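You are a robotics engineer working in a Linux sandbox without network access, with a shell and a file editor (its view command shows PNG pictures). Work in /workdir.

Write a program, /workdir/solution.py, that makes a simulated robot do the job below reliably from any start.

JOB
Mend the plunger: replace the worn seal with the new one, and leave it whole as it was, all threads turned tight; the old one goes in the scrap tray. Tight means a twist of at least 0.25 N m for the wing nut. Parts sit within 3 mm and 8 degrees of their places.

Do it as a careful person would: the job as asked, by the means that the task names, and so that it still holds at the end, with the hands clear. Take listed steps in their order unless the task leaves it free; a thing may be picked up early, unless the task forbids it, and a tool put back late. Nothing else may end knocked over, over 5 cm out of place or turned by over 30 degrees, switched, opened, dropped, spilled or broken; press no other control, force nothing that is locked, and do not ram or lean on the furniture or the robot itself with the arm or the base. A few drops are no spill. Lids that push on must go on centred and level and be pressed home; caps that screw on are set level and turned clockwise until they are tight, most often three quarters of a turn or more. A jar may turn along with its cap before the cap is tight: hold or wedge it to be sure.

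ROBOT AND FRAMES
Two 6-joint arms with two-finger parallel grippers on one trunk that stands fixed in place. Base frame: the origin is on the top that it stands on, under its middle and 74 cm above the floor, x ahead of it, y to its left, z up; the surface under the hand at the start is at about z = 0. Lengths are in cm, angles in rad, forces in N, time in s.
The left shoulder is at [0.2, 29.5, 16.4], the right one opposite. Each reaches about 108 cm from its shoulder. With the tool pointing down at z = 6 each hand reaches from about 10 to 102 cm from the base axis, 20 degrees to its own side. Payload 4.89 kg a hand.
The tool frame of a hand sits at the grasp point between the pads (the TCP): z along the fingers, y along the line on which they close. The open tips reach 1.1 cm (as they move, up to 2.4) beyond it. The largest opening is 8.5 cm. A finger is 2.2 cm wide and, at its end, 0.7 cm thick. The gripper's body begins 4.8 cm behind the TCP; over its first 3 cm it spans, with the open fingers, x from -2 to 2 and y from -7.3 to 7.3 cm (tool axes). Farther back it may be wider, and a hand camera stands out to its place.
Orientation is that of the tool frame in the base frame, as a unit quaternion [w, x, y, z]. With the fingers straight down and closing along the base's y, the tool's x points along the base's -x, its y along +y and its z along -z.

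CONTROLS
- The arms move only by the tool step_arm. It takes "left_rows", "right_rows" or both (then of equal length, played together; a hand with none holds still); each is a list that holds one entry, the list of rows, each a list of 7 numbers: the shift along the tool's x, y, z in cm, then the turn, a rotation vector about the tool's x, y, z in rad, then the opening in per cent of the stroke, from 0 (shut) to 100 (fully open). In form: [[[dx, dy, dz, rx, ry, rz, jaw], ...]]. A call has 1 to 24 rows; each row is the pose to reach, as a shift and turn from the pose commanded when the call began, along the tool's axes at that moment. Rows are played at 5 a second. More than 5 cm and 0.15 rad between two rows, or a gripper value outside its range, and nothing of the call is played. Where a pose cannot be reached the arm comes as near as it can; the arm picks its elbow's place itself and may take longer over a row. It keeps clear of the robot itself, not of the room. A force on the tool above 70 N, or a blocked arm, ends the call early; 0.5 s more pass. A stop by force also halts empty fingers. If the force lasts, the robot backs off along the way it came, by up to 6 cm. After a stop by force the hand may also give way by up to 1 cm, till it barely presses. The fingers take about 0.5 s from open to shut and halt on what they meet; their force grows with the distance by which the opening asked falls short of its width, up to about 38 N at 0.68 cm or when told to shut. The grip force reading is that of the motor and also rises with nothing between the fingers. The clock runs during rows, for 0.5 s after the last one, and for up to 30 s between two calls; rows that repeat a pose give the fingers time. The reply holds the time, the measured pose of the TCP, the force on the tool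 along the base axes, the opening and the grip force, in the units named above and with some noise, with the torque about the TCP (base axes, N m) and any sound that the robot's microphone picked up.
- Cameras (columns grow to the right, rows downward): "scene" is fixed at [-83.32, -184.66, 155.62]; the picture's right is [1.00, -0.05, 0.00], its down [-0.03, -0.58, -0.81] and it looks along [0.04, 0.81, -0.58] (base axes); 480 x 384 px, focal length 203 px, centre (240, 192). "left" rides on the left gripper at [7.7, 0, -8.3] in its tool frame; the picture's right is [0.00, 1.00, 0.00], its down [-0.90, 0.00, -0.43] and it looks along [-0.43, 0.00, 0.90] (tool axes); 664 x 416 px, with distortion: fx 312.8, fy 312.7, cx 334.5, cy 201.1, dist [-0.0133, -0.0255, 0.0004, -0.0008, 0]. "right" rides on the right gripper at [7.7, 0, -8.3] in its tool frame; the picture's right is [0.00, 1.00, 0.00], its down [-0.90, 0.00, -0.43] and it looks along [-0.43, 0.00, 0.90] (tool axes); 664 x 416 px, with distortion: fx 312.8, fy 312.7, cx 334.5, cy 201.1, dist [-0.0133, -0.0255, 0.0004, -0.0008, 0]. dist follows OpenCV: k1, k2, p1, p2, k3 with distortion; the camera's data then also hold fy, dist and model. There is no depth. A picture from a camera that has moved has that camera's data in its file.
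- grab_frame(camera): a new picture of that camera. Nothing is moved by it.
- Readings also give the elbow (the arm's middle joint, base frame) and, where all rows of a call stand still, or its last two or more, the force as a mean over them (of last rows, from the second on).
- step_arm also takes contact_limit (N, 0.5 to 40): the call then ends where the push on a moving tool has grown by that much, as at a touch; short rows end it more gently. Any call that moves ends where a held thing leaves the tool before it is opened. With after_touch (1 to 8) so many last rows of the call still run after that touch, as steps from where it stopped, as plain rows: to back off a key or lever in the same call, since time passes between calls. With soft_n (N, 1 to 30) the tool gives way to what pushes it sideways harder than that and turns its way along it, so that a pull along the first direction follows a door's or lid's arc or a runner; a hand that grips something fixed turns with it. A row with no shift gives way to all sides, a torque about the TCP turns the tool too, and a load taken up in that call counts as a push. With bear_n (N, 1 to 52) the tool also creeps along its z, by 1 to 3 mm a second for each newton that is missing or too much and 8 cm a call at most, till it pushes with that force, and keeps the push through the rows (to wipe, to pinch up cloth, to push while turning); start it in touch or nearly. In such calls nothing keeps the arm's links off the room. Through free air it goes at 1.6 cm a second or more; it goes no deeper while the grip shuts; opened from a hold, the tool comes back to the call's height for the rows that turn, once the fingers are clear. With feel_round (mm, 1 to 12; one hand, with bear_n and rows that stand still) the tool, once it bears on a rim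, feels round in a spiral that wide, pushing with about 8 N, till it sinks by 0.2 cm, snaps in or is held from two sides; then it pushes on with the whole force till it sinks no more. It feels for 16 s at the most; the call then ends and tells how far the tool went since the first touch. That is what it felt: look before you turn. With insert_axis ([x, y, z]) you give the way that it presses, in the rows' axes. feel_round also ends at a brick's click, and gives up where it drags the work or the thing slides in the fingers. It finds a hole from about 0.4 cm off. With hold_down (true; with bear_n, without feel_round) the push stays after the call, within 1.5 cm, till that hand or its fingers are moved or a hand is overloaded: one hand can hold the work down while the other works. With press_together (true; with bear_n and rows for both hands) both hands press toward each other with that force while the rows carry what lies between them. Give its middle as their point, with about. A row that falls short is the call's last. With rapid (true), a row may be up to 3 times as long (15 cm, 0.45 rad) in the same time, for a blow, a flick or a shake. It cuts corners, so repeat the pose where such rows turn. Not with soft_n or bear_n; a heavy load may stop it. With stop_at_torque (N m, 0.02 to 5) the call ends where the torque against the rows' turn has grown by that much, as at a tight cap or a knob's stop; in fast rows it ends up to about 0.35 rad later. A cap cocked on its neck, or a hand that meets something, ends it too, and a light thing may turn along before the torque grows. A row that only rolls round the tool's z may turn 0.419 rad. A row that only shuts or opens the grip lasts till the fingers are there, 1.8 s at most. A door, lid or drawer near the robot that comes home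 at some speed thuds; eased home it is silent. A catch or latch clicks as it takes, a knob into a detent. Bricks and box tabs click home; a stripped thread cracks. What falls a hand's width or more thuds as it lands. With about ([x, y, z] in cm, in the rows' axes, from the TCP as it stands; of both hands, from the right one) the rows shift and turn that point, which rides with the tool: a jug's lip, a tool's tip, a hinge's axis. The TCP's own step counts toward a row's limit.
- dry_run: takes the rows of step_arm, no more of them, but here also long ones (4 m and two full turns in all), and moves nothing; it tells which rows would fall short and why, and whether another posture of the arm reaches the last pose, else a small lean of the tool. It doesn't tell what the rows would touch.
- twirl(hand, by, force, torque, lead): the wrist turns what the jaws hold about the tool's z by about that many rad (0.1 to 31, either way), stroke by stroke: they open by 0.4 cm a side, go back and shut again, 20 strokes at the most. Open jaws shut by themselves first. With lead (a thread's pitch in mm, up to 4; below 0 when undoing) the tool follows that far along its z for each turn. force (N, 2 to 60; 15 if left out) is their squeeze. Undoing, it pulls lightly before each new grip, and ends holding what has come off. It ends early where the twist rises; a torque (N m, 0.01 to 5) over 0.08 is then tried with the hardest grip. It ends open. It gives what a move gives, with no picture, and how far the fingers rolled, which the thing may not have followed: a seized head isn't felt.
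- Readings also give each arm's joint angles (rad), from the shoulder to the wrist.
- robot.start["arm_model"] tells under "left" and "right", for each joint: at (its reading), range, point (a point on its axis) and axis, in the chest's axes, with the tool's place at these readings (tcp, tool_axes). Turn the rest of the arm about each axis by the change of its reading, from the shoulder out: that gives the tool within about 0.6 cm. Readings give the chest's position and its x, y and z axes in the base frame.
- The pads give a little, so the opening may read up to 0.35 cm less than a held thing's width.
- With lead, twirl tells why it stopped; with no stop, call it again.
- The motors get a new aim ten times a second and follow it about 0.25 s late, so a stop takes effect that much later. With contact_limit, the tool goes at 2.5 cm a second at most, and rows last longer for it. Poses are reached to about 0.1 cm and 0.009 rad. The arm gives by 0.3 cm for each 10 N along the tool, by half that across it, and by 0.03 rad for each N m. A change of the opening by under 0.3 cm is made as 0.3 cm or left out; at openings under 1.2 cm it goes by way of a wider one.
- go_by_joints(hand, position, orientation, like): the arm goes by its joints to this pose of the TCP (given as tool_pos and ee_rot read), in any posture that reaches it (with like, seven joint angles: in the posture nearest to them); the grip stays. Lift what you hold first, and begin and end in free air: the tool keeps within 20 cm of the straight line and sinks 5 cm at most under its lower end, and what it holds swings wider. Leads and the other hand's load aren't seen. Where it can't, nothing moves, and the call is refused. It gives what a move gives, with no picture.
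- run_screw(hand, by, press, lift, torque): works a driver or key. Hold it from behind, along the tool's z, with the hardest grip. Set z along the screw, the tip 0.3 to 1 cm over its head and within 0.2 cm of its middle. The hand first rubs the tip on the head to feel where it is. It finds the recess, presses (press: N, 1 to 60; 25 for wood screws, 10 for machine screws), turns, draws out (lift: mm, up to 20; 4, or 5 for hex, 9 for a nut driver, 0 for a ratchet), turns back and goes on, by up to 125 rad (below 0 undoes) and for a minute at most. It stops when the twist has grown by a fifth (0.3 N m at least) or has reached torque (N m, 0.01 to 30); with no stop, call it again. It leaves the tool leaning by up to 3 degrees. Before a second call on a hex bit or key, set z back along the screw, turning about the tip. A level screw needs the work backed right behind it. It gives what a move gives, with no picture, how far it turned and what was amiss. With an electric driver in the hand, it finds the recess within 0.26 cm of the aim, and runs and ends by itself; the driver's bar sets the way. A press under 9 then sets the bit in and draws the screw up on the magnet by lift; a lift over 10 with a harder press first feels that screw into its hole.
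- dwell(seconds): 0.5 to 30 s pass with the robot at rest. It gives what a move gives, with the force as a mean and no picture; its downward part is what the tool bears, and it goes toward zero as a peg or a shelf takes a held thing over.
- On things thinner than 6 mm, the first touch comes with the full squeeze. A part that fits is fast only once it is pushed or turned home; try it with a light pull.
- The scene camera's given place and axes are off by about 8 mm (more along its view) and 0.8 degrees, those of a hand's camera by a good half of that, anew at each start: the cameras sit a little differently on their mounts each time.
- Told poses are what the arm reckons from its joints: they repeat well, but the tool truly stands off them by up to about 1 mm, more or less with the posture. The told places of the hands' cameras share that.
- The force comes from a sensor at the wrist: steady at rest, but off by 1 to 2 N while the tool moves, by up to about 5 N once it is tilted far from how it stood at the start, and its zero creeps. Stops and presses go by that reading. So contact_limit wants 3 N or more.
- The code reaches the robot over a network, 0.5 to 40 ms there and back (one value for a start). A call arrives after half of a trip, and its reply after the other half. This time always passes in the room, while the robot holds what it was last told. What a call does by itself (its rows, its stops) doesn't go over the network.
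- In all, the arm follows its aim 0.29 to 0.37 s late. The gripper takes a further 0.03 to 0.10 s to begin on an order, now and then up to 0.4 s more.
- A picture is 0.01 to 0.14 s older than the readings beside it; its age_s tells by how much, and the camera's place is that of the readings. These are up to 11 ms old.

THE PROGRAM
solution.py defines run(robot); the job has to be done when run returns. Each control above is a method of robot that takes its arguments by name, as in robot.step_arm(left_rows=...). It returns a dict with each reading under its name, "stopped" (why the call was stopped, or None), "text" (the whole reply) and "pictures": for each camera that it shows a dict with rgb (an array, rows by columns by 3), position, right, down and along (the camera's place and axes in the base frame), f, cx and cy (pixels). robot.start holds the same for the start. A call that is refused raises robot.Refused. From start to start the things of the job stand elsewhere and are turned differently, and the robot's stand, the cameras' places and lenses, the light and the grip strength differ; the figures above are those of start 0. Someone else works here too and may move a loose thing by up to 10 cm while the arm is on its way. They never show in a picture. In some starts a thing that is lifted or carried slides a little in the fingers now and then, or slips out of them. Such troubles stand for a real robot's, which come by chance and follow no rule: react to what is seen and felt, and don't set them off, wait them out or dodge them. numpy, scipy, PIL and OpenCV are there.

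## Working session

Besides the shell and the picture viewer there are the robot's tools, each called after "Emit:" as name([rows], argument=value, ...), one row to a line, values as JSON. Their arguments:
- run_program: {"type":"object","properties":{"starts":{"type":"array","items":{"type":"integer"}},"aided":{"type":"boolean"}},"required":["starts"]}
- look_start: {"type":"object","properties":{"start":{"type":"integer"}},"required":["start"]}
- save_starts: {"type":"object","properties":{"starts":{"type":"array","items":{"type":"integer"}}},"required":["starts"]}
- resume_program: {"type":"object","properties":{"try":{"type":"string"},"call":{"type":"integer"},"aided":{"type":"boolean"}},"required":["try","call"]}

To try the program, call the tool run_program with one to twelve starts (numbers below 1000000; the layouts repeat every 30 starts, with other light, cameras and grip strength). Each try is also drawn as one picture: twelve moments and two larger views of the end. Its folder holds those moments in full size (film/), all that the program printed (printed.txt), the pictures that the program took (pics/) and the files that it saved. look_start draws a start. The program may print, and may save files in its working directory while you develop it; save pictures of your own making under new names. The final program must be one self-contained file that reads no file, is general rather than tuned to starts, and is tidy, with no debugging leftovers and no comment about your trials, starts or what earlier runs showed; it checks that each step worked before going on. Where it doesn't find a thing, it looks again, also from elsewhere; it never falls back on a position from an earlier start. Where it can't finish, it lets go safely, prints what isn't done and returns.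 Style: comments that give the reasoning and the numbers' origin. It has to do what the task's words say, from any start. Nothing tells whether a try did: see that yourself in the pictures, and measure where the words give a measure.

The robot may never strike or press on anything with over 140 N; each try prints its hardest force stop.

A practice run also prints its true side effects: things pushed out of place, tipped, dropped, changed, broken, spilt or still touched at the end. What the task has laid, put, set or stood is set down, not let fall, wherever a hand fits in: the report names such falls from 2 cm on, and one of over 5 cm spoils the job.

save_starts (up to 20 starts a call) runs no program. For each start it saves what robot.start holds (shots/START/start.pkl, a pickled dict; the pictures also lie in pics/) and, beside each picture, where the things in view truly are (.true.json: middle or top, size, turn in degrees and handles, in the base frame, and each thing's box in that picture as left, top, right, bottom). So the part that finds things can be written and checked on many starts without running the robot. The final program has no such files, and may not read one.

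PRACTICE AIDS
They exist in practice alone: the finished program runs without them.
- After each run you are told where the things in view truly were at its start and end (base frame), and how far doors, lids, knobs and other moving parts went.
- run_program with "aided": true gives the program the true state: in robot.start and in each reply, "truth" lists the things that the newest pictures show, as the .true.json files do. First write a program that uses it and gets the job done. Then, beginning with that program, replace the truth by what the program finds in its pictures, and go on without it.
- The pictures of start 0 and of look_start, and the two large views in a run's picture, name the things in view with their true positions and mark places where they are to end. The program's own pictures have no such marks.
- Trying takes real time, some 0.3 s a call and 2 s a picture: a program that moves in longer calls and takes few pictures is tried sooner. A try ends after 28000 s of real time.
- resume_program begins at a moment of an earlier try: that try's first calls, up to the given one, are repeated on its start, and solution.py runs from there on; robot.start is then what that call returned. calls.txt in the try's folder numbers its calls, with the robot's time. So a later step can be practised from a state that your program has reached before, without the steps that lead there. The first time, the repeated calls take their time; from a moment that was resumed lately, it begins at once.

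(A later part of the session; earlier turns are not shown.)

```bash
cd /workdir; cut -c1-170 runs/017_start4/log.txt | grep -v "dry:" | sed -n '3,40p' | grep -v -E "set_down|^ |Trace"; tail -5 runs/017_start4/calls_dev.txt; echo; grep -E "mount|spacer" runs/017_start9/log.txt | cut -c1-170; sed -n '/^20[0-6] /p' runs/017_start9/calls_dev.txt; grep tighten runs/017_start9/calls_dev.txt | head -44 | cut -d' ' -f1,4-
```

```text
[23 41]   mount [ 0.05 -0.52 -0.64 -0.11  0.26  0.26] rod [14.92 -1.92  0.  ] worn lower seal wings 89
[23 41]   see new seal True [ 20.61 -27.04   0.  ] pic 6 err [-0.09 -0.04] tilt 0
[23 41] undo_nut 
[97 196] lay_down 
[100 201]   approach (array([ 22.5 , -15.  ,   2.65]), np.float64(0.79), np.float64(-0.0))
[101 201]   hold wing nut pic 7 slid [0. 0. 0.] tilt 0.2 | err [-0.03  0.05  0.02] true tilt 1 
[103 207]   stop: row 8 touch; the commanded pose now lies on the row's line,  [22.41, -15.0, 2.69] [-0.7, 0.6, -0.5] gap 2.24
[105 210] take_off follower
[108 214]   approach (array([14.92, -1.92, 13.97]), np.float64(1.05), 0.0)
[114 226] lay_down 
[136 226]   approach None
[139 233]   approach (array([20.99, 10.49,  3.85]), np.float64(0.52), np.float64(-0.0))
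[140 233]   hold follower pic 9 slid [-0.07  0.    0.59] tilt 1.8 | err [-0.11  0.04  0.13] true tilt 0 SLIP
[142 238]   stop: row 11 touch; the commanded pose now lies on the row's line, [20.87, 10.37, 4.34] [-0.3, -0.2, -1.3] gap 2.96
[144 241] take_off upper seal
[147 246]   approach (array([14.92, -1.92, 12.22]), np.float64(1.05), 0.0)
[153 256]   stop: row 8 touch; the commanded pose now lies on the row's line,  [14.91, -1.89, 14.15] [-0.9, 0.1, -0.9] gap 5.12
<run_path>.Trouble: the upper seal sticks on the rod

148 247.0 ['take_off'] [14.93, -1.97, 18.5] [-1.17, 0.4, -0.2] [-0.05, -0.18, 0.02] 6.8 0.0
149 250.2 ['take_off'] [14.95, -1.86, 13.73] [-1.0, 0.2, -0.3] [-0.03, -0.13, 0.02] 6.8 0.1
150 252.7 ['take_off'] [14.84, -1.89, 12.21] [-1.2, 0.5, 0.0] [-0.08, -0.16, 0.02] 6.8 0.0
151 254.3 ['take_off'] [14.89, -1.91, 12.24] [-0.41, 0.1, -0.11] [-0.06, -0.13, 0.01] 5.12 27.2
153 256.5 ['take_off'] [14.91, -1.89, 14.15] [-0.9, 0.1, -0.9] [-0.02, -0.13, 0.0] 5.12 27.3

[20 29]   mount [ 0.11  0.31 -1.47 -0.12  0.   -0.15] rod [ 24.96 -12.07   0.  ] worn lower seal wings 90
[138 260] take_off spacer
[152 285]   hold spacer pic 12 slid [0. 0. 0.] tilt 0.5 | err [ 0.03 -0.02 -0.01] true tilt 0 
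[197 381] pick_up spacer
[201 386]   see spacer True [ 12.03 -11.95   0.  ] pic 18 err [-0.07 -0.05] tilt 0
[204 391]   close failed spacer 3.07
[208 395]   see spacer True [  3.04 -11.99   0.  ] pic 19 err [-0.06 -0.09] tilt 0
[211 399]   see spacer True [  3.09 -11.98   0.  ] pic 20 err [-0.01 -0.08] tilt 0
[216 407] put_on spacer
[220 413]   hold spacer pic 22 slid [0. 0. 0.] tilt 0.2 | err [ 0.03 -0.04  0.03] true tilt 0 
[386 740]   stop: row 3 (right hand): the torque grew by the amount asked; the [25.01, -12.02, 15.37] [0.5, -0.5, 1.7] gap 2.23
[553 974] {'new seal': {'name': 'new seal', 'centre': [25.0, -12.0, 7.4], 'size': [5.2, 5.2, 1.6], 'yaw': -47.0, 'tilt': 0, 'foot_top_z': [6.6, 8.2]}, 'brass spacer': {'n
200 385.6 ['pick_up'] [12.02, -11.99, 10.71] [-0.28, 0.04, 0.3] [0.05, -0.05, 0.01] 5.69 0.1
202 387.0 ['pick_up'] [12.05, -11.98, 7.22] [0.27, 0.12, 0.97] [0.03, 0.01, 0.01] 5.69 0.0
203 390.2 ['pick_up'] [12.03, -11.94, 3.65] [0.3, -0.3, 0.3] [0.05, 0.04, 0.01] 5.69 0.0
204 391.4 ['pick_up'] [12.02, -11.94, 3.65] [0.64, -0.23, 0.63] [0.02, 0.11, 0.01] 3.07 0.0
205 392.6 ['pick_up'] [12.02, -11.94, 3.65] [0.64, -0.21, 0.54] [0.08, 0.09, 0.01] 5.69 0.0
206 394.9 ['pick_up'] [11.99, -11.96, 10.75] [-0.56, -0.03, 0.86] [-0.02, -0.03, -0.01] 5.69 0.1
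391 [24.98, -12.06, 20.51] [-0.08, -0.18, 0.82] [-0.03, 0.03, -0.02] 7.51 0.0
392 [24.92, -12.03, 18.4] [-0.19, 0.21, 1.33] [-0.03, -0.02, -0.01] 7.51 0.1
393 [24.99, -12.07, 15.9] [0.1, -0.3, 1.5] [0.04, 0.02, 0.02] 7.51 0.1
394 [24.99, -12.02, 15.92] [0.44, 1.42, 1.97] [0.07, 0.01, 0.01] 5.59 24.7
395 [24.98, -12.02, 15.9] [-0.14, 3.55, 1.48] [-0.07, 0.0, 0.33] 5.59 24.7
396 [24.97, -12.02, 15.89] [-0.41, 4.13, 1.35] [0.03, -0.05, 0.31] 5.59 24.4
397 [24.98, -12.02, 15.87] [0.22, 3.51, 1.31] [0.01, 0.05, 0.32] 5.59 24.6
398 [24.98, -12.01, 15.85] [-0.33, 3.36, 1.1] [0.18, -0.02, 0.34] 5.59 24.4
399 [24.97, -12.01, 15.83] [-0.17, 3.36, 1.47] [0.35, -0.09, 0.28] 5.59 24.6
400 [24.94, -12.0, 15.83] [-0.36, 3.86, 1.28] [-0.06, 0.0, 0.41] 5.59 24.3
401 [24.93, -11.99, 15.82] [-0.4, 4.04, 1.09] [0.34, -0.22, 0.02] 5.59 24.3
402 [24.97, -12.01, 15.82] [0.24, 3.7, 1.13] [0.1, -0.07, 0.06] 5.59 23.8
403 [24.97, -12.01, 15.83] [-0.06, 4.67, 1.19] [0.29, -0.18, 0.11] 5.59 23.5
404 [24.97, -12.0, 15.83] [0.12, 3.81, 0.91] [0.04, -0.08, 0.22] 5.57 23.0
405 [24.98, -12.01, 15.84] [0.42, 4.11, 0.93] [-0.08, -0.02, 0.17] 5.57 22.2
406 [25.0, -12.01, 15.85] [0.51, 4.31, 1.15] [-0.26, 0.15, -0.07] 5.52 26.9
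407 [25.01, -12.02, 15.85] [0.46, 3.77, 1.0] [-0.17, 0.01, -0.14] 5.47 26.5
408 [25.04, -12.06, 15.88] [2.38, 4.5, 0.91] [0.28, -0.21, -0.17] 5.45 25.2
409 [25.04, -12.06, 15.88] [-0.69, 4.12, 1.14] [-0.19, -0.07, -0.04] 5.4 23.8
410 [25.01, -12.04, 15.89] [0.09, 3.79, 1.21] [-0.03, -0.02, -0.16] 5.35 23.1
411 [25.03, -12.06, 15.9] [2.4, 1.24, 1.4] [0.21, -0.11, -0.22] 5.28 26.3
412 [25.01, -12.05, 15.9] [0.09, 4.8, 1.36] [-0.09, -0.03, -0.2] 5.23 25.2
413 [24.96, -12.32, 15.87] [0.11, -7.16, 2.0] [-0.16, -0.01, -0.15] 4.44 5.8
414 [24.97, -12.19, 15.87] [-1.49, -3.78, 2.0] [0.04, -0.02, -0.14] 4.27 1.5
415 [24.98, -12.13, 15.86] [0.15, -0.97, 0.61] [0.17, 0.03, -0.01] 4.63 0.1
416 [24.98, -12.14, 15.85] [0.31, -0.77, 1.51] [0.11, 0.06, -0.01] 4.63 0.0
417 [24.98, -12.14, 15.85] [-0.09, -0.22, 1.22] [0.01, -0.02, -0.01] 4.63 0.0
418 [24.98, -12.14, 15.85] [-0.65, -0.22, 0.72] [0.03, -0.1, 0.0] 4.63 0.0
419 [24.98, -12.14, 15.84] [-0.37, -0.28, 1.32] [0.01, -0.07, 0.0] 4.63 0.1
420 [24.98, -12.14, 15.84] [-0.49, -0.46, 1.18] [0.04, -0.06, -0.02] 4.63 0.1
421 [24.98, -12.14, 15.83] [-0.38, -0.3, 0.87] [0.04, -0.06, 0.0] 4.63 0.1
422 [24.98, -12.14, 15.83] [-0.53, -0.14, 0.41] [0.0, -0.07, -0.02] 4.63 0.0
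423 [24.97, -12.14, 15.83] [-0.87, -0.12, 0.8] [0.02, -0.15, -0.01] 4.63 0.0
424 [24.97, -12.14, 15.82] [-0.09, -0.13, 0.84] [0.03, 0.0, 0.0] 4.63 0.0
425 [24.97, -12.14, 15.82] [-0.01, -0.15, 0.95] [-0.01, 0.0, -0.01] 4.63 0.0
426 [24.97, -12.14, 15.82] [-0.03, -0.11, 1.48] [-0.03, 0.0, -0.01] 4.63 0.1
427 [24.97, -12.14, 15.81] [-0.02, -0.35, 1.09] [0.04, -0.04, 0.0] 4.63 0.2
428 [24.97, -12.14, 15.81] [-0.07, -0.36, 1.12] [0.05, -0.03, 0.0] 7.51 0.0
429 [24.94, -12.16, 20.56] [-0.15, -0.18, 0.93] [0.0, 0.03, -0.02] 7.51 0.1
432 [24.99, -12.07, 20.58] [-0.72, 0.39, 0.81] [-0.05, -0.13, -0.01] 7.51 0.1
433 [24.95, -12.06, 18.39] [-0.22, 0.08, 1.32] [-0.06, -0.08, 0.0] 7.51 0.2
434 [24.95, -12.06, 15.94] [-0.3, -0.1, 1.6] [0.0, -0.04, 0.01] 7.51 0.0
435 [24.97, -12.01, 15.97] [0.22, 1.73, 2.19] [0.03, -0.06, 0.02] 5.59 24.2
436 [24.96, -12.02, 15.93] [-0.24, 4.07, 1.55] [0.01, -0.01, 0.3] 5.59 24.3
```

```bash
cd /workdir && ls && wc -l src/*.py dev/* && cat src/a_geom.py
```

```text
data
dev
lay.py
m.png
pics
runs
shots
solution.py
src
start0
   221 src/a_geom.py
   284 src/b_eyes.py
   142 src/c_arm.py
   548 src/d_job.py
  1195 src/final.py
     1 dev/build.sh
    27 dev/c1.py
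    20 dev/e1.py
    19 dev/e2.py
     8 dev/e3.py
    16 dev/e4.py
    28 dev/e5.py
    30 dev/e6.py
    42 dev/e7.py
    11 dev/e8.py
    26 dev/e9.py
    17 dev/h.py
     1 dev/last.sh
    75 dev/lib0.py
    12 dev/mont.py
     3 dev/sum.sh
    18 dev/t1.py
    22 dev/t2.py
    10 dev/t3.py
    27 dev/t4.py
    13 dev/t5.py
     6 dev/t6.py
    19 dev/unrec.py
    74 dev/v0.py
    92 dev/wrap.py
  3007 total
"""Replace the worn seal of a pump plunger.

The plunger stands upright in a clamp. From the flange up, its rod carries the worn seal, a spacer,
a sound seal, a follower and a wing nut. The right arm undoes the nut, lays the parts out on the
bench, sets the worn seal in the scrap tray, rebuilds the stack on the new seal and tightens the nut.
The left arm only keeps out of the way. Lengths are in cm, angles in rad, forces in N.
"""
import itertools
from typing import NamedTuple

import cv2
import numpy as np
from scipy.optimize import least_squares
from scipy.spatial.transform import Rotation

X, Y, Z = np.eye(3)


class Trouble(Exception):
    """A step did not work out; the message says which."""


def turn(vector):
    return Rotation.from_rotvec(vector).as_matrix()


def wrap(angle, period=2 * np.pi):
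    return (angle + period / 2) % period - period / 2


def grid(*axes):
    return np.stack(np.meshgrid(*axes, indexing="ij"), -1).reshape(-1, len(axes))


def span(reach, step):
    n = int(round(reach / step))
    return np.arange(-n, n + 1) * step


def flat_distance(a, b):
    return np.linalg.norm(np.asarray(a)[..., :2] - np.asarray(b)[..., :2], axis=-1)


# ---------------------------------------------------------------- the things

class Shape:
    """A turned part, upright on the origin.

    rings: its body, as tubes (inner radius, outer radius, foot, top);
    edges: the circles (radius, height) that show in a picture;
    wing: the outline (radius, height) of one of two wings along x.
    """

    def __init__(self, rings, edges, wing=None):
        self.rings, self.edges, self.wing = rings, edges, wing
        self.radius = max([ring[1] for ring in rings] + [r for r, _ in wing or []])
        self.height = max([ring[3] for ring in rings] + [z for _, z in wing or []])

    @staticmethod
    def stacked(layers):
        return Shape([(a, b, foot + z, top + z) for s, z in layers for a, b, foot, top in s.rings],
                     [(r, h + z) for s, z in layers for r, h in s.edges])

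    def outline(self, eye, pitch=0.25):
        """Points and tangents of the edges that an eye at this place (in the part's frame) sees."""
        points, tangents = [], []

        def line(a, b):
            n = max(1, int(round(np.linalg.norm(b - a) / pitch)))
            points.append(a + np.outer((np.arange(n) + 0.5) / n, b - a))
            tangents.append(np.tile((b - a) / np.linalg.norm(b - a), (n, 1)))

        for r, z in self.edges:
            a = np.linspace(0, 2 * np.pi, max(24, int(2 * np.pi * r / pitch)), endpoint=False)
            points.append(np.c_[r * np.cos(a), r * np.sin(a), np.full_like(a, z)])
            tangents.append(np.c_[-np.sin(a), np.cos(a), np.zeros_like(a)])
        away, bearing = np.hypot(eye[0], eye[1]), np.arctan2(eye[1], eye[0])
        for _, r, foot, top in self.rings:
            for side in (-1, 1) if away > r else ():
                flank = turn(Z * (bearing + side * np.arccos(r / away))) @ X * r
                line(flank + foot * Z, flank + top * Z)
        if self.wing:
            for side, face in itertools.product((-1, 1), (-WING / 2, WING / 2)):
                corners = np.array([(side * r, face, z) for r, z in self.wing])
                for a, b in zip(corners, corners[1:]):
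                    line(a, b)
        points, tangents = np.vstack(points), np.vstack(tangents)

        sight = eye - points
        sight /= np.linalg.norm(sight, axis=1, keepdims=True)
        ray = points[:, None] + sight[:, None] * np.arange(0.08, 1.5 * self.height + 4, 0.1)[:, None]
        r, z = np.hypot(ray[..., 0], ray[..., 1]), ray[..., 2]
        hidden = np.zeros(r.shape, bool)
        for inner, outer, foot, top in self.rings:
            hidden |= (r > inner + 0.01) & (r < outer - 0.01) & (z > foot - 0.001) & (z < top + 0.001)
        if self.wing:
            within = np.abs(ray[..., 1]) < WING / 2 - 0.01
            for (r0, z0), (r1, z1) in zip(self.wing, self.wing[1:] + self.wing[:1]):
                within &= (r1 - r0) * (z - z0) > (z1 - z0) * (np.abs(ray[..., 0]) - r0)
            hidden |= within
        seen = ~hidden.any(1)
        return points[seen], tangents[seen]


# The sizes are those of this make of plunger, as the jaws and close pictures measure them.
WING = 0.5          # a wing's thickness
PITCH = 0.175       # of the rod's thread
ROD_TOP = 13.85
SEAL = Shape([(0.7, 2.3, 0, 0.4), (2.3, 2.6, 0, 1.6)],
             [(2.6, 1.6), (2.3, 1.6), (2.6, 0), (2.3, 0.4), (0.7, 0.4), (0.7, 0)])
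SPACER = Shape([(0.7, 2.04, 0, 2.8)], [(2.04, 2.8), (2.04, 0), (0.75, 2.8), (0.75, 0)])
FOLLOWER = Shape([(0.65, 2.05, 0, 0.8), (0.65, 1.5, 0.8, 2.6)],
                 [(2.05, 0), (2.05, 0.8), (1.5, 0.8), (1.5, 2.6), (0.65, 2.6), (0.65, 0)])
NUT = Shape([(0.6, 1.135, 0, 1.2)], [(1.135, 0), (1.135, 1.2), (0.6, 1.2), (0.6, 0)],
            [(1.13, 0.35), (2.3, 1.15), (2.8, 1.9), (2.8, 2.45), (2.45, 2.8), (1.9, 2.8), (1.3, 2.2), (0.95, 1.2)])
ROD = Shape([(0, 0.6, 6.6, ROD_TOP), (0, 2.35, 6.1, 6.6)], [(0.5, ROD_TOP), (0.6, 6.6), (2.35, 6.6), (2.35, 6.1)])
TRAY = np.array([14.0, 11.0, 2.4])
TRAY_FLOOR, TRAY_WALL = 0.4, 0.7
LEAFLET_WIDTH, LEAFLET_DEPTH, LEAFLET_HEIGHT = 42.0, 19.3, 26.5
LEAFLET_SLOPE = 13.4 / 26.5     # its face leans back by so much for each cm of height


class Part:
    """width: across the jaws; tips: the finger tips' height over its foot; seat: its foot's height on the rod."""

    def __init__(self, name, shape, width, tips, seat):
        self.name, self.shape, self.width, self.tips, self.seat = name, shape, width, tips, seat
        self.place = None       # its foot's middle while it lies on the bench
        self.axes = np.eye(3)

    @property
    def heading(self):
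        return np.arctan2(self.axes[1, 0], self.axes[0, 0])


# ---------------------------------------------------------------- the hand and the room round it

STROKE = 8.5
RIGHT_BASE = np.array([6.0, -42.0, 0.0])


def attitude(yaw, lean=0.0):
    """The tool's axes, fingers down. yaw: where the camera looks to; lean: the tips swing that way."""
    return turn(Z * yaw) @ turn(-Y * lean) @ np.diag([-1.0, 1.0, -1.0])


def tip(gap):
    """How far the tips reach beyond the TCP: they ride on 5.75 cm links, from 1.1 open to 2.4 shut."""
    return np.sqrt(5.75 ** 2 - (gap / 2 - 0.55) ** 2) - 3.3


def finger_boxes(gap):
    """The fingers in the tool frame, as (low corner, high corner)."""
    y, z = gap / 2, tip(gap)
    one = [((-1.1, y, z - 2.0), (1.1, y + 0.9, z)), ((-1.1, y, z - 3.8), (1.1, y + 1.6, z - 2.0)),
           ((-2.0, y - 0.5, -4.8), (2.0, y + 3.2, z - 3.8))]
    other = [((a[0], -b[1], a[2]), (b[0], -a[1], b[2])) for a, b in one]
    return np.array(one + other)


def hand_points(gap):
    """Points on the skin of the fingers, the linkage, the body, the camera and the wrist (tool frame)."""
    boxes = [*finger_boxes(gap), ((-2, -7.2, -9.5), (2, 7.2, -4.8)), ((-5.5, -3.9, -20), (3.9, 3.9, -7)),
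             ((3.9, -2, -11.5), (10, 2, -7.3)), ((-5, -5, -30), (5, 5, -20))]
    points = []
    for low, high in np.array(boxes, float):
        step = 1.2 if low[2] > -15 else 2.5
        block = grid(*[np.linspace(a, b, int(np.ceil((b - a) / step)) + 1) for a, b in zip(low, high)])
        points.append(block[(np.isclose(block, low) | np.isclose(block, high)).any(1)])
    return np.vstack(points)


class Block:
    """A convex obstacle, as the planes round it."""

    def __init__(self, normals, offsets, origin, heading=0.0):
        self.normals = np.array(normals, float) @ turn(Z * heading).T
        self.offsets = np.array(offsets, float) + self.normals[:, :2] @ np.array(origin[:2], float)

    @staticmethod
    def box(origin, half_x, half_y, foot, top, heading=0.0):
        return Block([X, -X, Y, -Y, Z, -Z], [half_x, half_x, half_y, half_y, top, -foot], origin, heading)

    @staticmethod
    def post(origin, radius, top):
        a = np.arange(12) * np.pi / 6
        return Block([*np.c_[np.cos(a), np.sin(a), 0 * a], Z], [radius] * 12 + [top], origin)

    def distance(self, points):
        """Never more than the true distance; below zero inside."""
        return (points @ self.normals.T - self.offsets).max(-1)

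    def distance_across(self, points):
        """From its sides alone, whatever its height."""
        return (points @ self.normals.T - self.offsets)[..., np.abs(self.normals[:, 2]) < 0.9].max(-1)


# The robot's own mast (pole, foot and cross bar) and the bases of its arms.
ROBOT_BLOCKS = [Block.post((0, 0), 2.5, 200), Block.post((0, 0), 5.6, 9), Block.box((0, 0), 7.9, 2.5, 9, 12.2),
                Block.post((6, 42), 8, 23), Block.post(RIGHT_BASE, 8, 23)]


def leaflet_block(foot, heading):
    """foot: the middle of its front edge; heading: the way from there to its back."""
    face = np.array([-1, 0, LEAFLET_SLOPE]) / np.hypot(1, LEAFLET_SLOPE)
    return Block([face, X, Y, -Y, Z], [0, LEAFLET_DEPTH, LEAFLET_WIDTH / 2, LEAFLET_WIDTH / 2, LEAFLET_HEIGHT],
                 foot, heading)


def tray_blocks(middle, heading):
    walls = []
    for quarter in range(4):
        out, along = TRAY[quarter % 2] / 2, TRAY[1 - quarter % 2] / 2
        way = heading + quarter * np.pi / 2
        walls.append(Block.box(middle + turn(Z * way) @ X * (out - TRAY_WALL / 2), TRAY_WALL / 2, along, -5, TRAY[2], way))
    return walls


def clearance(points, blocks):
    return np.min([block.distance(points).min(-1) for block in blocks], 0)
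```

```bash
cd /workdir && cat src/b_eyes.py
```

```text
# ---------------------------------------------------------------- seeing

LIGHT, WARM, RED = range(3)


class View:
    """A hand camera's picture with its pose.

    mount corrects the told pose (a shift and a turn in the camera's axes). Colours are kept as
    logarithms, so that shade and exposure cancel: LIGHT, WARM (red over blue) and RED (red over green,
    beyond what is warm). Wood is warm, a sound seal warmer, paper and steel are not; only the tray is RED.
    """

    def __init__(self, picture, mount):
        self.focal = np.array([picture["f"], picture.get("fy", picture["f"])], float)
        self.middle = np.array([picture["cx"], picture["cy"]], float)
        self.dist = np.array(picture.get("dist", np.zeros(5)), float)
        u, _, vt = np.linalg.svd(np.column_stack([picture["right"], picture["down"], picture["along"]]))
        self.told_axes, self.told_eye = u @ vt, np.array(picture["position"], float)
        self.remount(mount)
        log = np.log(cv2.GaussianBlur(picture["rgb"].astype(np.float32), (0, 0), 0.8) + 20)
        red, green, blue = np.moveaxis(log, 2, 0)
        self.colours = np.dstack([log.mean(2), red - blue, red + blue - 2 * green])
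        weighted = self.colours * np.float32([1, 1.5, 1.5])
        gx, gy = (cv2.Scharr(weighted, cv2.CV_32F, *order) / 32 for order in ((1, 0), (0, 1)))
        self.tensor = np.dstack([(gx * gx).sum(2), (gx * gy).sum(2), (gy * gy).sum(2)])
        self.hand = None        # TCP, tool axes and opening, for what the fingers hide

    def remount(self, mount):
        self.eye = self.told_eye + self.told_axes @ mount[:3]
        self.axes = self.told_axes @ turn(mount[3:])

    def project(self, points):
        q = (points - self.eye) @ self.axes
        x, y = np.moveaxis(q[..., :2] / np.maximum(q[..., 2:], 1e-3), -1, 0)
        r2 = np.minimum(x * x + y * y, 2.2)         # the lens model holds to the picture's corners only
        k1, k2, p1, p2, k3 = self.dist
        k = 1 + r2 * (k1 + r2 * (k2 + r2 * k3))
        bent = np.stack([x * k + 2 * p1 * x * y + p2 * (r2 + 2 * x * x),
                         y * k + 2 * p2 * x * y + p1 * (r2 + 2 * y * y)], -1)
        return self.middle + self.focal * bent

    def sample(self, image, points):
        pixels = np.clip(self.project(points).reshape(-1, 2), -9, 9999).astype(np.float32)
        padded = np.pad(pixels, ((0, -len(pixels) % 1024), (0, 0))).reshape(-1, 1024, 2)
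        values = cv2.remap(image, padded, None, cv2.INTER_LINEAR).reshape(-1, 3)
        return values[:len(pixels)].reshape(*points.shape[:-1], 3)

    def sees(self, points):
        """Which of the points are in the picture and not behind the hand."""
        pixels = self.project(points)
        seen = ((pixels > 2) & (pixels < np.array(self.colours.shape[1::-1]) - 3)).all(-1)
        tcp, axes, gap = self.hand
        start, way = (self.eye - tcp) @ axes, (points - self.eye) @ axes + 1e-9
        for low, high in [*finger_boxes(gap), np.array([(-2, -7.3, -9), (2, 7.3, -4.8)])]:
            a, b = (low - 0.1 - start) / way, (high + 0.1 - start) / way
            enter, leave = np.minimum(a, b).max(-1), np.maximum(a, b).min(-1)
            seen &= (enter > leave) | (enter > 1) | (leave < 0)
        return seen

    def edges(self, points, normals):
        """The squared colour gradient across the given edges, and in all."""
        xx, xy, yy = np.moveaxis(self.sample(self.tensor, points), -1, 0)
        nx, ny = normals.T
        return np.maximum(xx * nx * nx + 2 * xy * nx * ny + yy * ny * ny, 0), xx + yy


class Fit:
    """A shape laid on a picture, with its foot's middle at place."""

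    def __init__(self, view, shape, place, axes):
        self.view, self.shape, self.place, self.axes = view, shape, np.array(place, float), axes
        points, tangents = shape.outline((view.eye - self.place) @ axes)
        points, tangents = points @ axes.T, tangents @ axes.T
        seen = view.sees(points + self.place)
        self.share = seen.mean()
        keep = seen if self.share > 0.1 else slice(None)
        self.points, tangents = points[keep], tangents[keep]
        along = view.project(self.place + self.points + 0.01 * tangents) - view.project(self.place + self.points)
        self.normals = along[:, ::-1] * (-1, 1) / (np.linalg.norm(along, axis=1, keepdims=True) + 1e-9)

    def strength(self, points):
        """Peaks sharply where the edges lie; the logarithm keeps one glint from outweighing the rest."""
        return np.log1p(np.sqrt(self.view.edges(points, self.normals)[0]) / 0.1).mean(-1)

    def agreement(self, points):
        """1 where every edge runs as the shape's does, 0 on a random ground; 0.03 is the grain's gradient."""
        across, whole = self.view.edges(points, self.normals)
        return ((2 * across - whole) / (whole + 0.03 ** 2)).mean(-1)

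    @property
    def match(self):
        return float(self.agreement(self.place + self.points)) if self.share > 0.1 else 0.0

    def polished(self, shifts, spins=(), first=0.05):
        """Climbs to the best pose nearby; shifts and spins are the ways that it may move."""
        fit = self
        for step in first / 2 ** np.arange(4):
            pivot = fit.points.mean(0)
            moves = grid(*[(0, -1, 1)] * len(shifts)) @ np.array(shifts) * step
            turns = [turn(s @ np.array(spins) * step / 2) for s in grid(*[(0, -1, 1)] * len(spins))] if spins else [np.eye(3)]
            place, axes, points = fit.place + pivot, np.eye(3), fit.points - pivot
            for _ in range(8):
                scores = np.array([fit.strength((place + moves)[:, None] + points @ (t @ axes).T) for t in turns])
                i, j = np.unravel_index(scores.argmax(), scores.shape)
                if i == j == 0:
                    break
                place, axes = place + moves[j], turns[i] @ axes
            fit = Fit(fit.view, fit.shape, place - axes @ pivot, axes @ fit.axes)
        return fit


def best_fit(view, shape, poses, offsets):
    """The best of the poses (place, axes), each tried with all the offsets."""
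    best = None
    for place, axes in poses:
        fit = Fit(view, shape, place, axes)
        points = (fit.place + offsets)[:, None] + fit.points
        scores = fit.strength(points) + fit.agreement(points)
        if best is None or scores.max() > best[0]:
            best = scores.max(), fit.place + offsets[scores.argmax()], axes
    return Fit(view, shape, *best[1:])


def fit_plunger(view, shape, near, reach):
    """Finds the plunger round near. The distance is left free: the told camera may be 2 cm off along its view."""
    sight = near + 11 * Z - view.eye
    sight /= -sight[2]
    poses = [(near + sight * depth, np.eye(3)) for depth in span(min(2.1, 2 * reach), 0.7)]
    return best_fit(view, shape, poses, grid(span(reach, 0.12), span(reach, 0.12), [0])).polished([X, Y, 5 * sight])


def solve_mount(sightings):
    """The camera's mount and the rod's foot from sightings (view, the point of the rod at 11 cm, as told).

    From 20 cm a sighting is good to 0.04 cm across the line of sight and to 0.3 cm along it, where blur
    makes it worse with the square of the distance. The mount's spread is the camera's own: about
    0.5 cm and 0.5 degrees, more along the view.
    """
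    def misfit(x):
        terms = [x[:6] / (0.5, 0.5, 1.2, 0.009, 0.009, 0.009)]
        for view, seen in sightings:
            view.remount(x[:6])
            error = (np.array([x[6], x[7], 11]) - view.eye) @ view.axes - seen
            far, along = np.linalg.norm(seen) / 20, seen / np.linalg.norm(seen)
            terms += [np.cross(error, along) / (0.04 * far), [error @ along / (0.3 * far ** 2)]]
        return np.concatenate(terms)

    view, seen = sightings[-1]
    x = least_squares(misfit, [0] * 6 + list(view.eye + view.axes @ seen)[:2], loss="soft_l1").x
    return x[:6], np.array([x[6], x[7], 0]), np.abs(misfit(x)[6:]).max()


class BenchMap:
    """What a view shows of the bench in front of the robot, seen from straight above at one height."""
    CELL = 0.25

    def __init__(self, view, height):
        xs, ys = np.arange(-5, 70, self.CELL), np.arange(-60, 60, self.CELL)
        self.points = grid(xs, ys, [height]).reshape(len(xs), len(ys), 3)
        self.seen = view.sees(self.points)
        self.colours = view.sample(view.colours, self.points)

    def blur(self, image, sigma):
        return cv2.GaussianBlur(image.astype(np.float32), (0, 0), sigma / self.CELL)

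    def contrast(self):
        """The colours less those of the wood round about: the median over 15 cm, which no part fills."""
        filled = np.where(self.seen[..., None], self.colours, np.median(self.colours[self.seen], 0))
        low, high = filled.min((0, 1)), filled.max((0, 1)) + 1e-6
        levels = ((filled - low) / (high - low) * 255).astype(np.uint8)
        return filled - (cv2.medianBlur(levels, 61) / 255 * (high - low) + low)

    def peaks(self, score, floor, count):
        top = (score == cv2.dilate(score, np.ones((13, 13)))) & (score > floor) & self.seen
        return self.points[top][np.argsort(-score[top])][:count] * (1, 1, 0)


def find_plunger(view, shape, blocks):
    """The clamp and the steel parts are cold on the warm wood; the stack's edges tell it from other cold things."""
    bench = BenchMap(view, 4.0)
    spots = bench.peaks(bench.blur(-bench.contrast()[..., WARM], 2.0), 0.04, 40)
    offsets = grid(span(3.3, 0.15), span(3.3, 0.15), [0])
    fits = [best_fit(view, shape, [(spot, np.eye(3))], offsets) for spot in spots
            if not shadowed(view, spot + 4 * Z, blocks)]
    return max(fits, key=lambda fit: fit.match, default=None)


def find_leaflet(views):
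    """Lays the foot and the lower sides of the leaflet where pale paper meets warm wood: foot, heading, contrast."""
    half, inward, rim = LEAFLET_WIDTH / 2, [], []
    up = np.array([LEAFLET_SLOPE, 0, 1])
    for y in np.linspace(1 - half, half - 1, 21):
        rim.append(y * Y), inward.append(up)
    for side, z in itertools.product((-1, 1), np.linspace(1, 8, 6)):
        rim.append(side * half * Y + z * up), inward.append(-side * Y)
    rim, inward = np.array(rim), np.array(inward)

    def contrast(feet, heading, width):
        total = 0
        for view in views:
            inner, outer = (view.sample(view.colours, feet[:, None] + (rim + k * width * inward) @ turn(Z * heading).T)
                            for k in (1, -1))
            step = np.clip(outer[..., WARM] - inner[..., WARM], -0.25, 0.25)
            total = total + np.where((inner[..., LIGHT] > 4.4) & (outer[..., LIGHT] > 3), step, 0).mean(1)
        return total / len(views)

    foot, heading = np.array([42.0, -10.0, 0.0]), 0.0
    for reach, step, swing, width in ((36, 1.0, 0.8, 1.0), (1.5, 0.25, 0.06, 0.4)):
        feet = foot + grid(span(reach * 0.7, step), span(reach, step), [0])
        headings = heading + span(swing, step / 20)
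        scores = np.array([contrast(feet, h, width) for h in headings])
        i, j = np.unravel_index(scores.argmax(), scores.shape)
        foot, heading = feet[j], headings[i]
    return foot, heading, scores.max()


def find_tray(view):
    """Lays the tray's rim round the largest red patch: middle, heading and the share of the rim that shows."""
    bench = BenchMap(view, TRAY[2])
    red = bench.seen & (bench.colours[..., RED] - np.median(bench.colours[bench.seen][:, RED]) > 0.25)
    count, labels, stats, _ = cv2.connectedComponentsWithStats(red.astype(np.uint8))
    areas = stats[1:, cv2.CC_STAT_AREA] * bench.CELL ** 2
    if count < 2 or areas.max() < 0.25 * TRAY[0] * TRAY[1]:
        return None
    middle = bench.points[labels == 1 + areas.argmax()].mean(0)
    rim, outward = [], []
    for quarter in range(4):
        axes = turn(Z * quarter * np.pi / 2)
        for along in span(TRAY[1 - quarter % 2] / 2 - 1.5, 1.0):
            rim.append(axes @ (TRAY[quarter % 2] / 2, along, 0)), outward.append(axes @ X)
    rim, outward = np.array(rim), np.array(outward)

    def steps(middles, heading, width):
        """The outside is taken at the bench's height too, for the near wall is red as well."""
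        axes = turn(Z * heading)
        inner = middles[:, None] + (rim - width * outward) @ axes.T
        outer = middles[:, None] + (rim + width * outward) @ axes.T
        foot = outer - TRAY[2] * Z - 0.3 * outward @ axes.T
        wood = np.minimum(*(view.sample(view.colours, p)[..., RED] for p in (outer, foot)))
        return np.clip((view.sample(view.colours, inner)[..., RED] - wood) / 0.3, 0, 1)

    heading = 0.0
    for reach, step, swing, width in ((4, 0.5, np.pi / 2, 0.6), (0.6, 0.1, 0.1, 0.25)):
        middles = middle + grid(span(reach, step), span(reach, step), [0])
        headings = heading + span(swing, step / 6)
        scores = np.array([steps(middles, h, width).mean(1) for h in headings])
        i, j = np.nonzero(scores >= scores.max() - 0.005)       # the top is flat: take its middle
        middle = middles[j].mean(0)
        heading = headings[i[0]] + wrap(headings[i] - headings[i[0]], np.pi).mean()
    return middle * (1, 1, 0), heading, scores.max()


def loose_spots(view, blocks):
    """Places where something of a part's size stands out from the wood and no known obstacle is in the way."""
    bench = BenchMap(view, 1.2)
    contrast = bench.contrast()
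    odd = np.linalg.norm(contrast * (0.4, 1, 1), axis=2).astype(np.float32)
    odd = cv2.morphologyEx(np.minimum(odd, 0.3), cv2.MORPH_OPEN, np.ones((3, 3)))   # wipes out the planks' seams
    spots = bench.peaks(bench.blur(odd, 1.3), 0.05, 200) + 1.2 * Z
    return [spot * (1, 1, 0) for spot in spots if not shadowed(view, spot, blocks)][:12]


def shadowed(view, point, blocks):
    line = point + np.outer(np.linspace(0, 0.9, 60), view.eye - point)
    return clearance(line, blocks) < 0


def fit_standing(view, shape, near, reach):
    """Finds a part that stands upright at the height of near."""
    headings = np.arange(0, np.pi, np.pi / 16) if shape.wing else [0.0]
    fit = best_fit(view, shape, [(near, turn(Z * h)) for h in headings], grid(span(reach, 0.12), span(reach, 0.12), [0]))
    return fit.polished([X, Y], [Z] if shape.wing else ())


def fit_held(view, shape, place, axes):
    """Finds a held part. The pads leave it three ways to move: along them, and round the line between them."""
    x, y, z = view.hand[1].T
    grip = view.hand[0] + z * (tip(view.hand[2]) - 0.6)
    poses = [(grip + turn(y * a) @ (place - grip), turn(y * a) @ axes) for a in span(0.56, 0.08)]
    offsets = grid(span(1.2, 0.12), span(0.96, 0.12) + 0.48) @ np.array([x, z])
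    return best_fit(view, shape, poses, offsets).polished([x, y, z], [y, axes[:, 2]] if shape.wing else [y])
```

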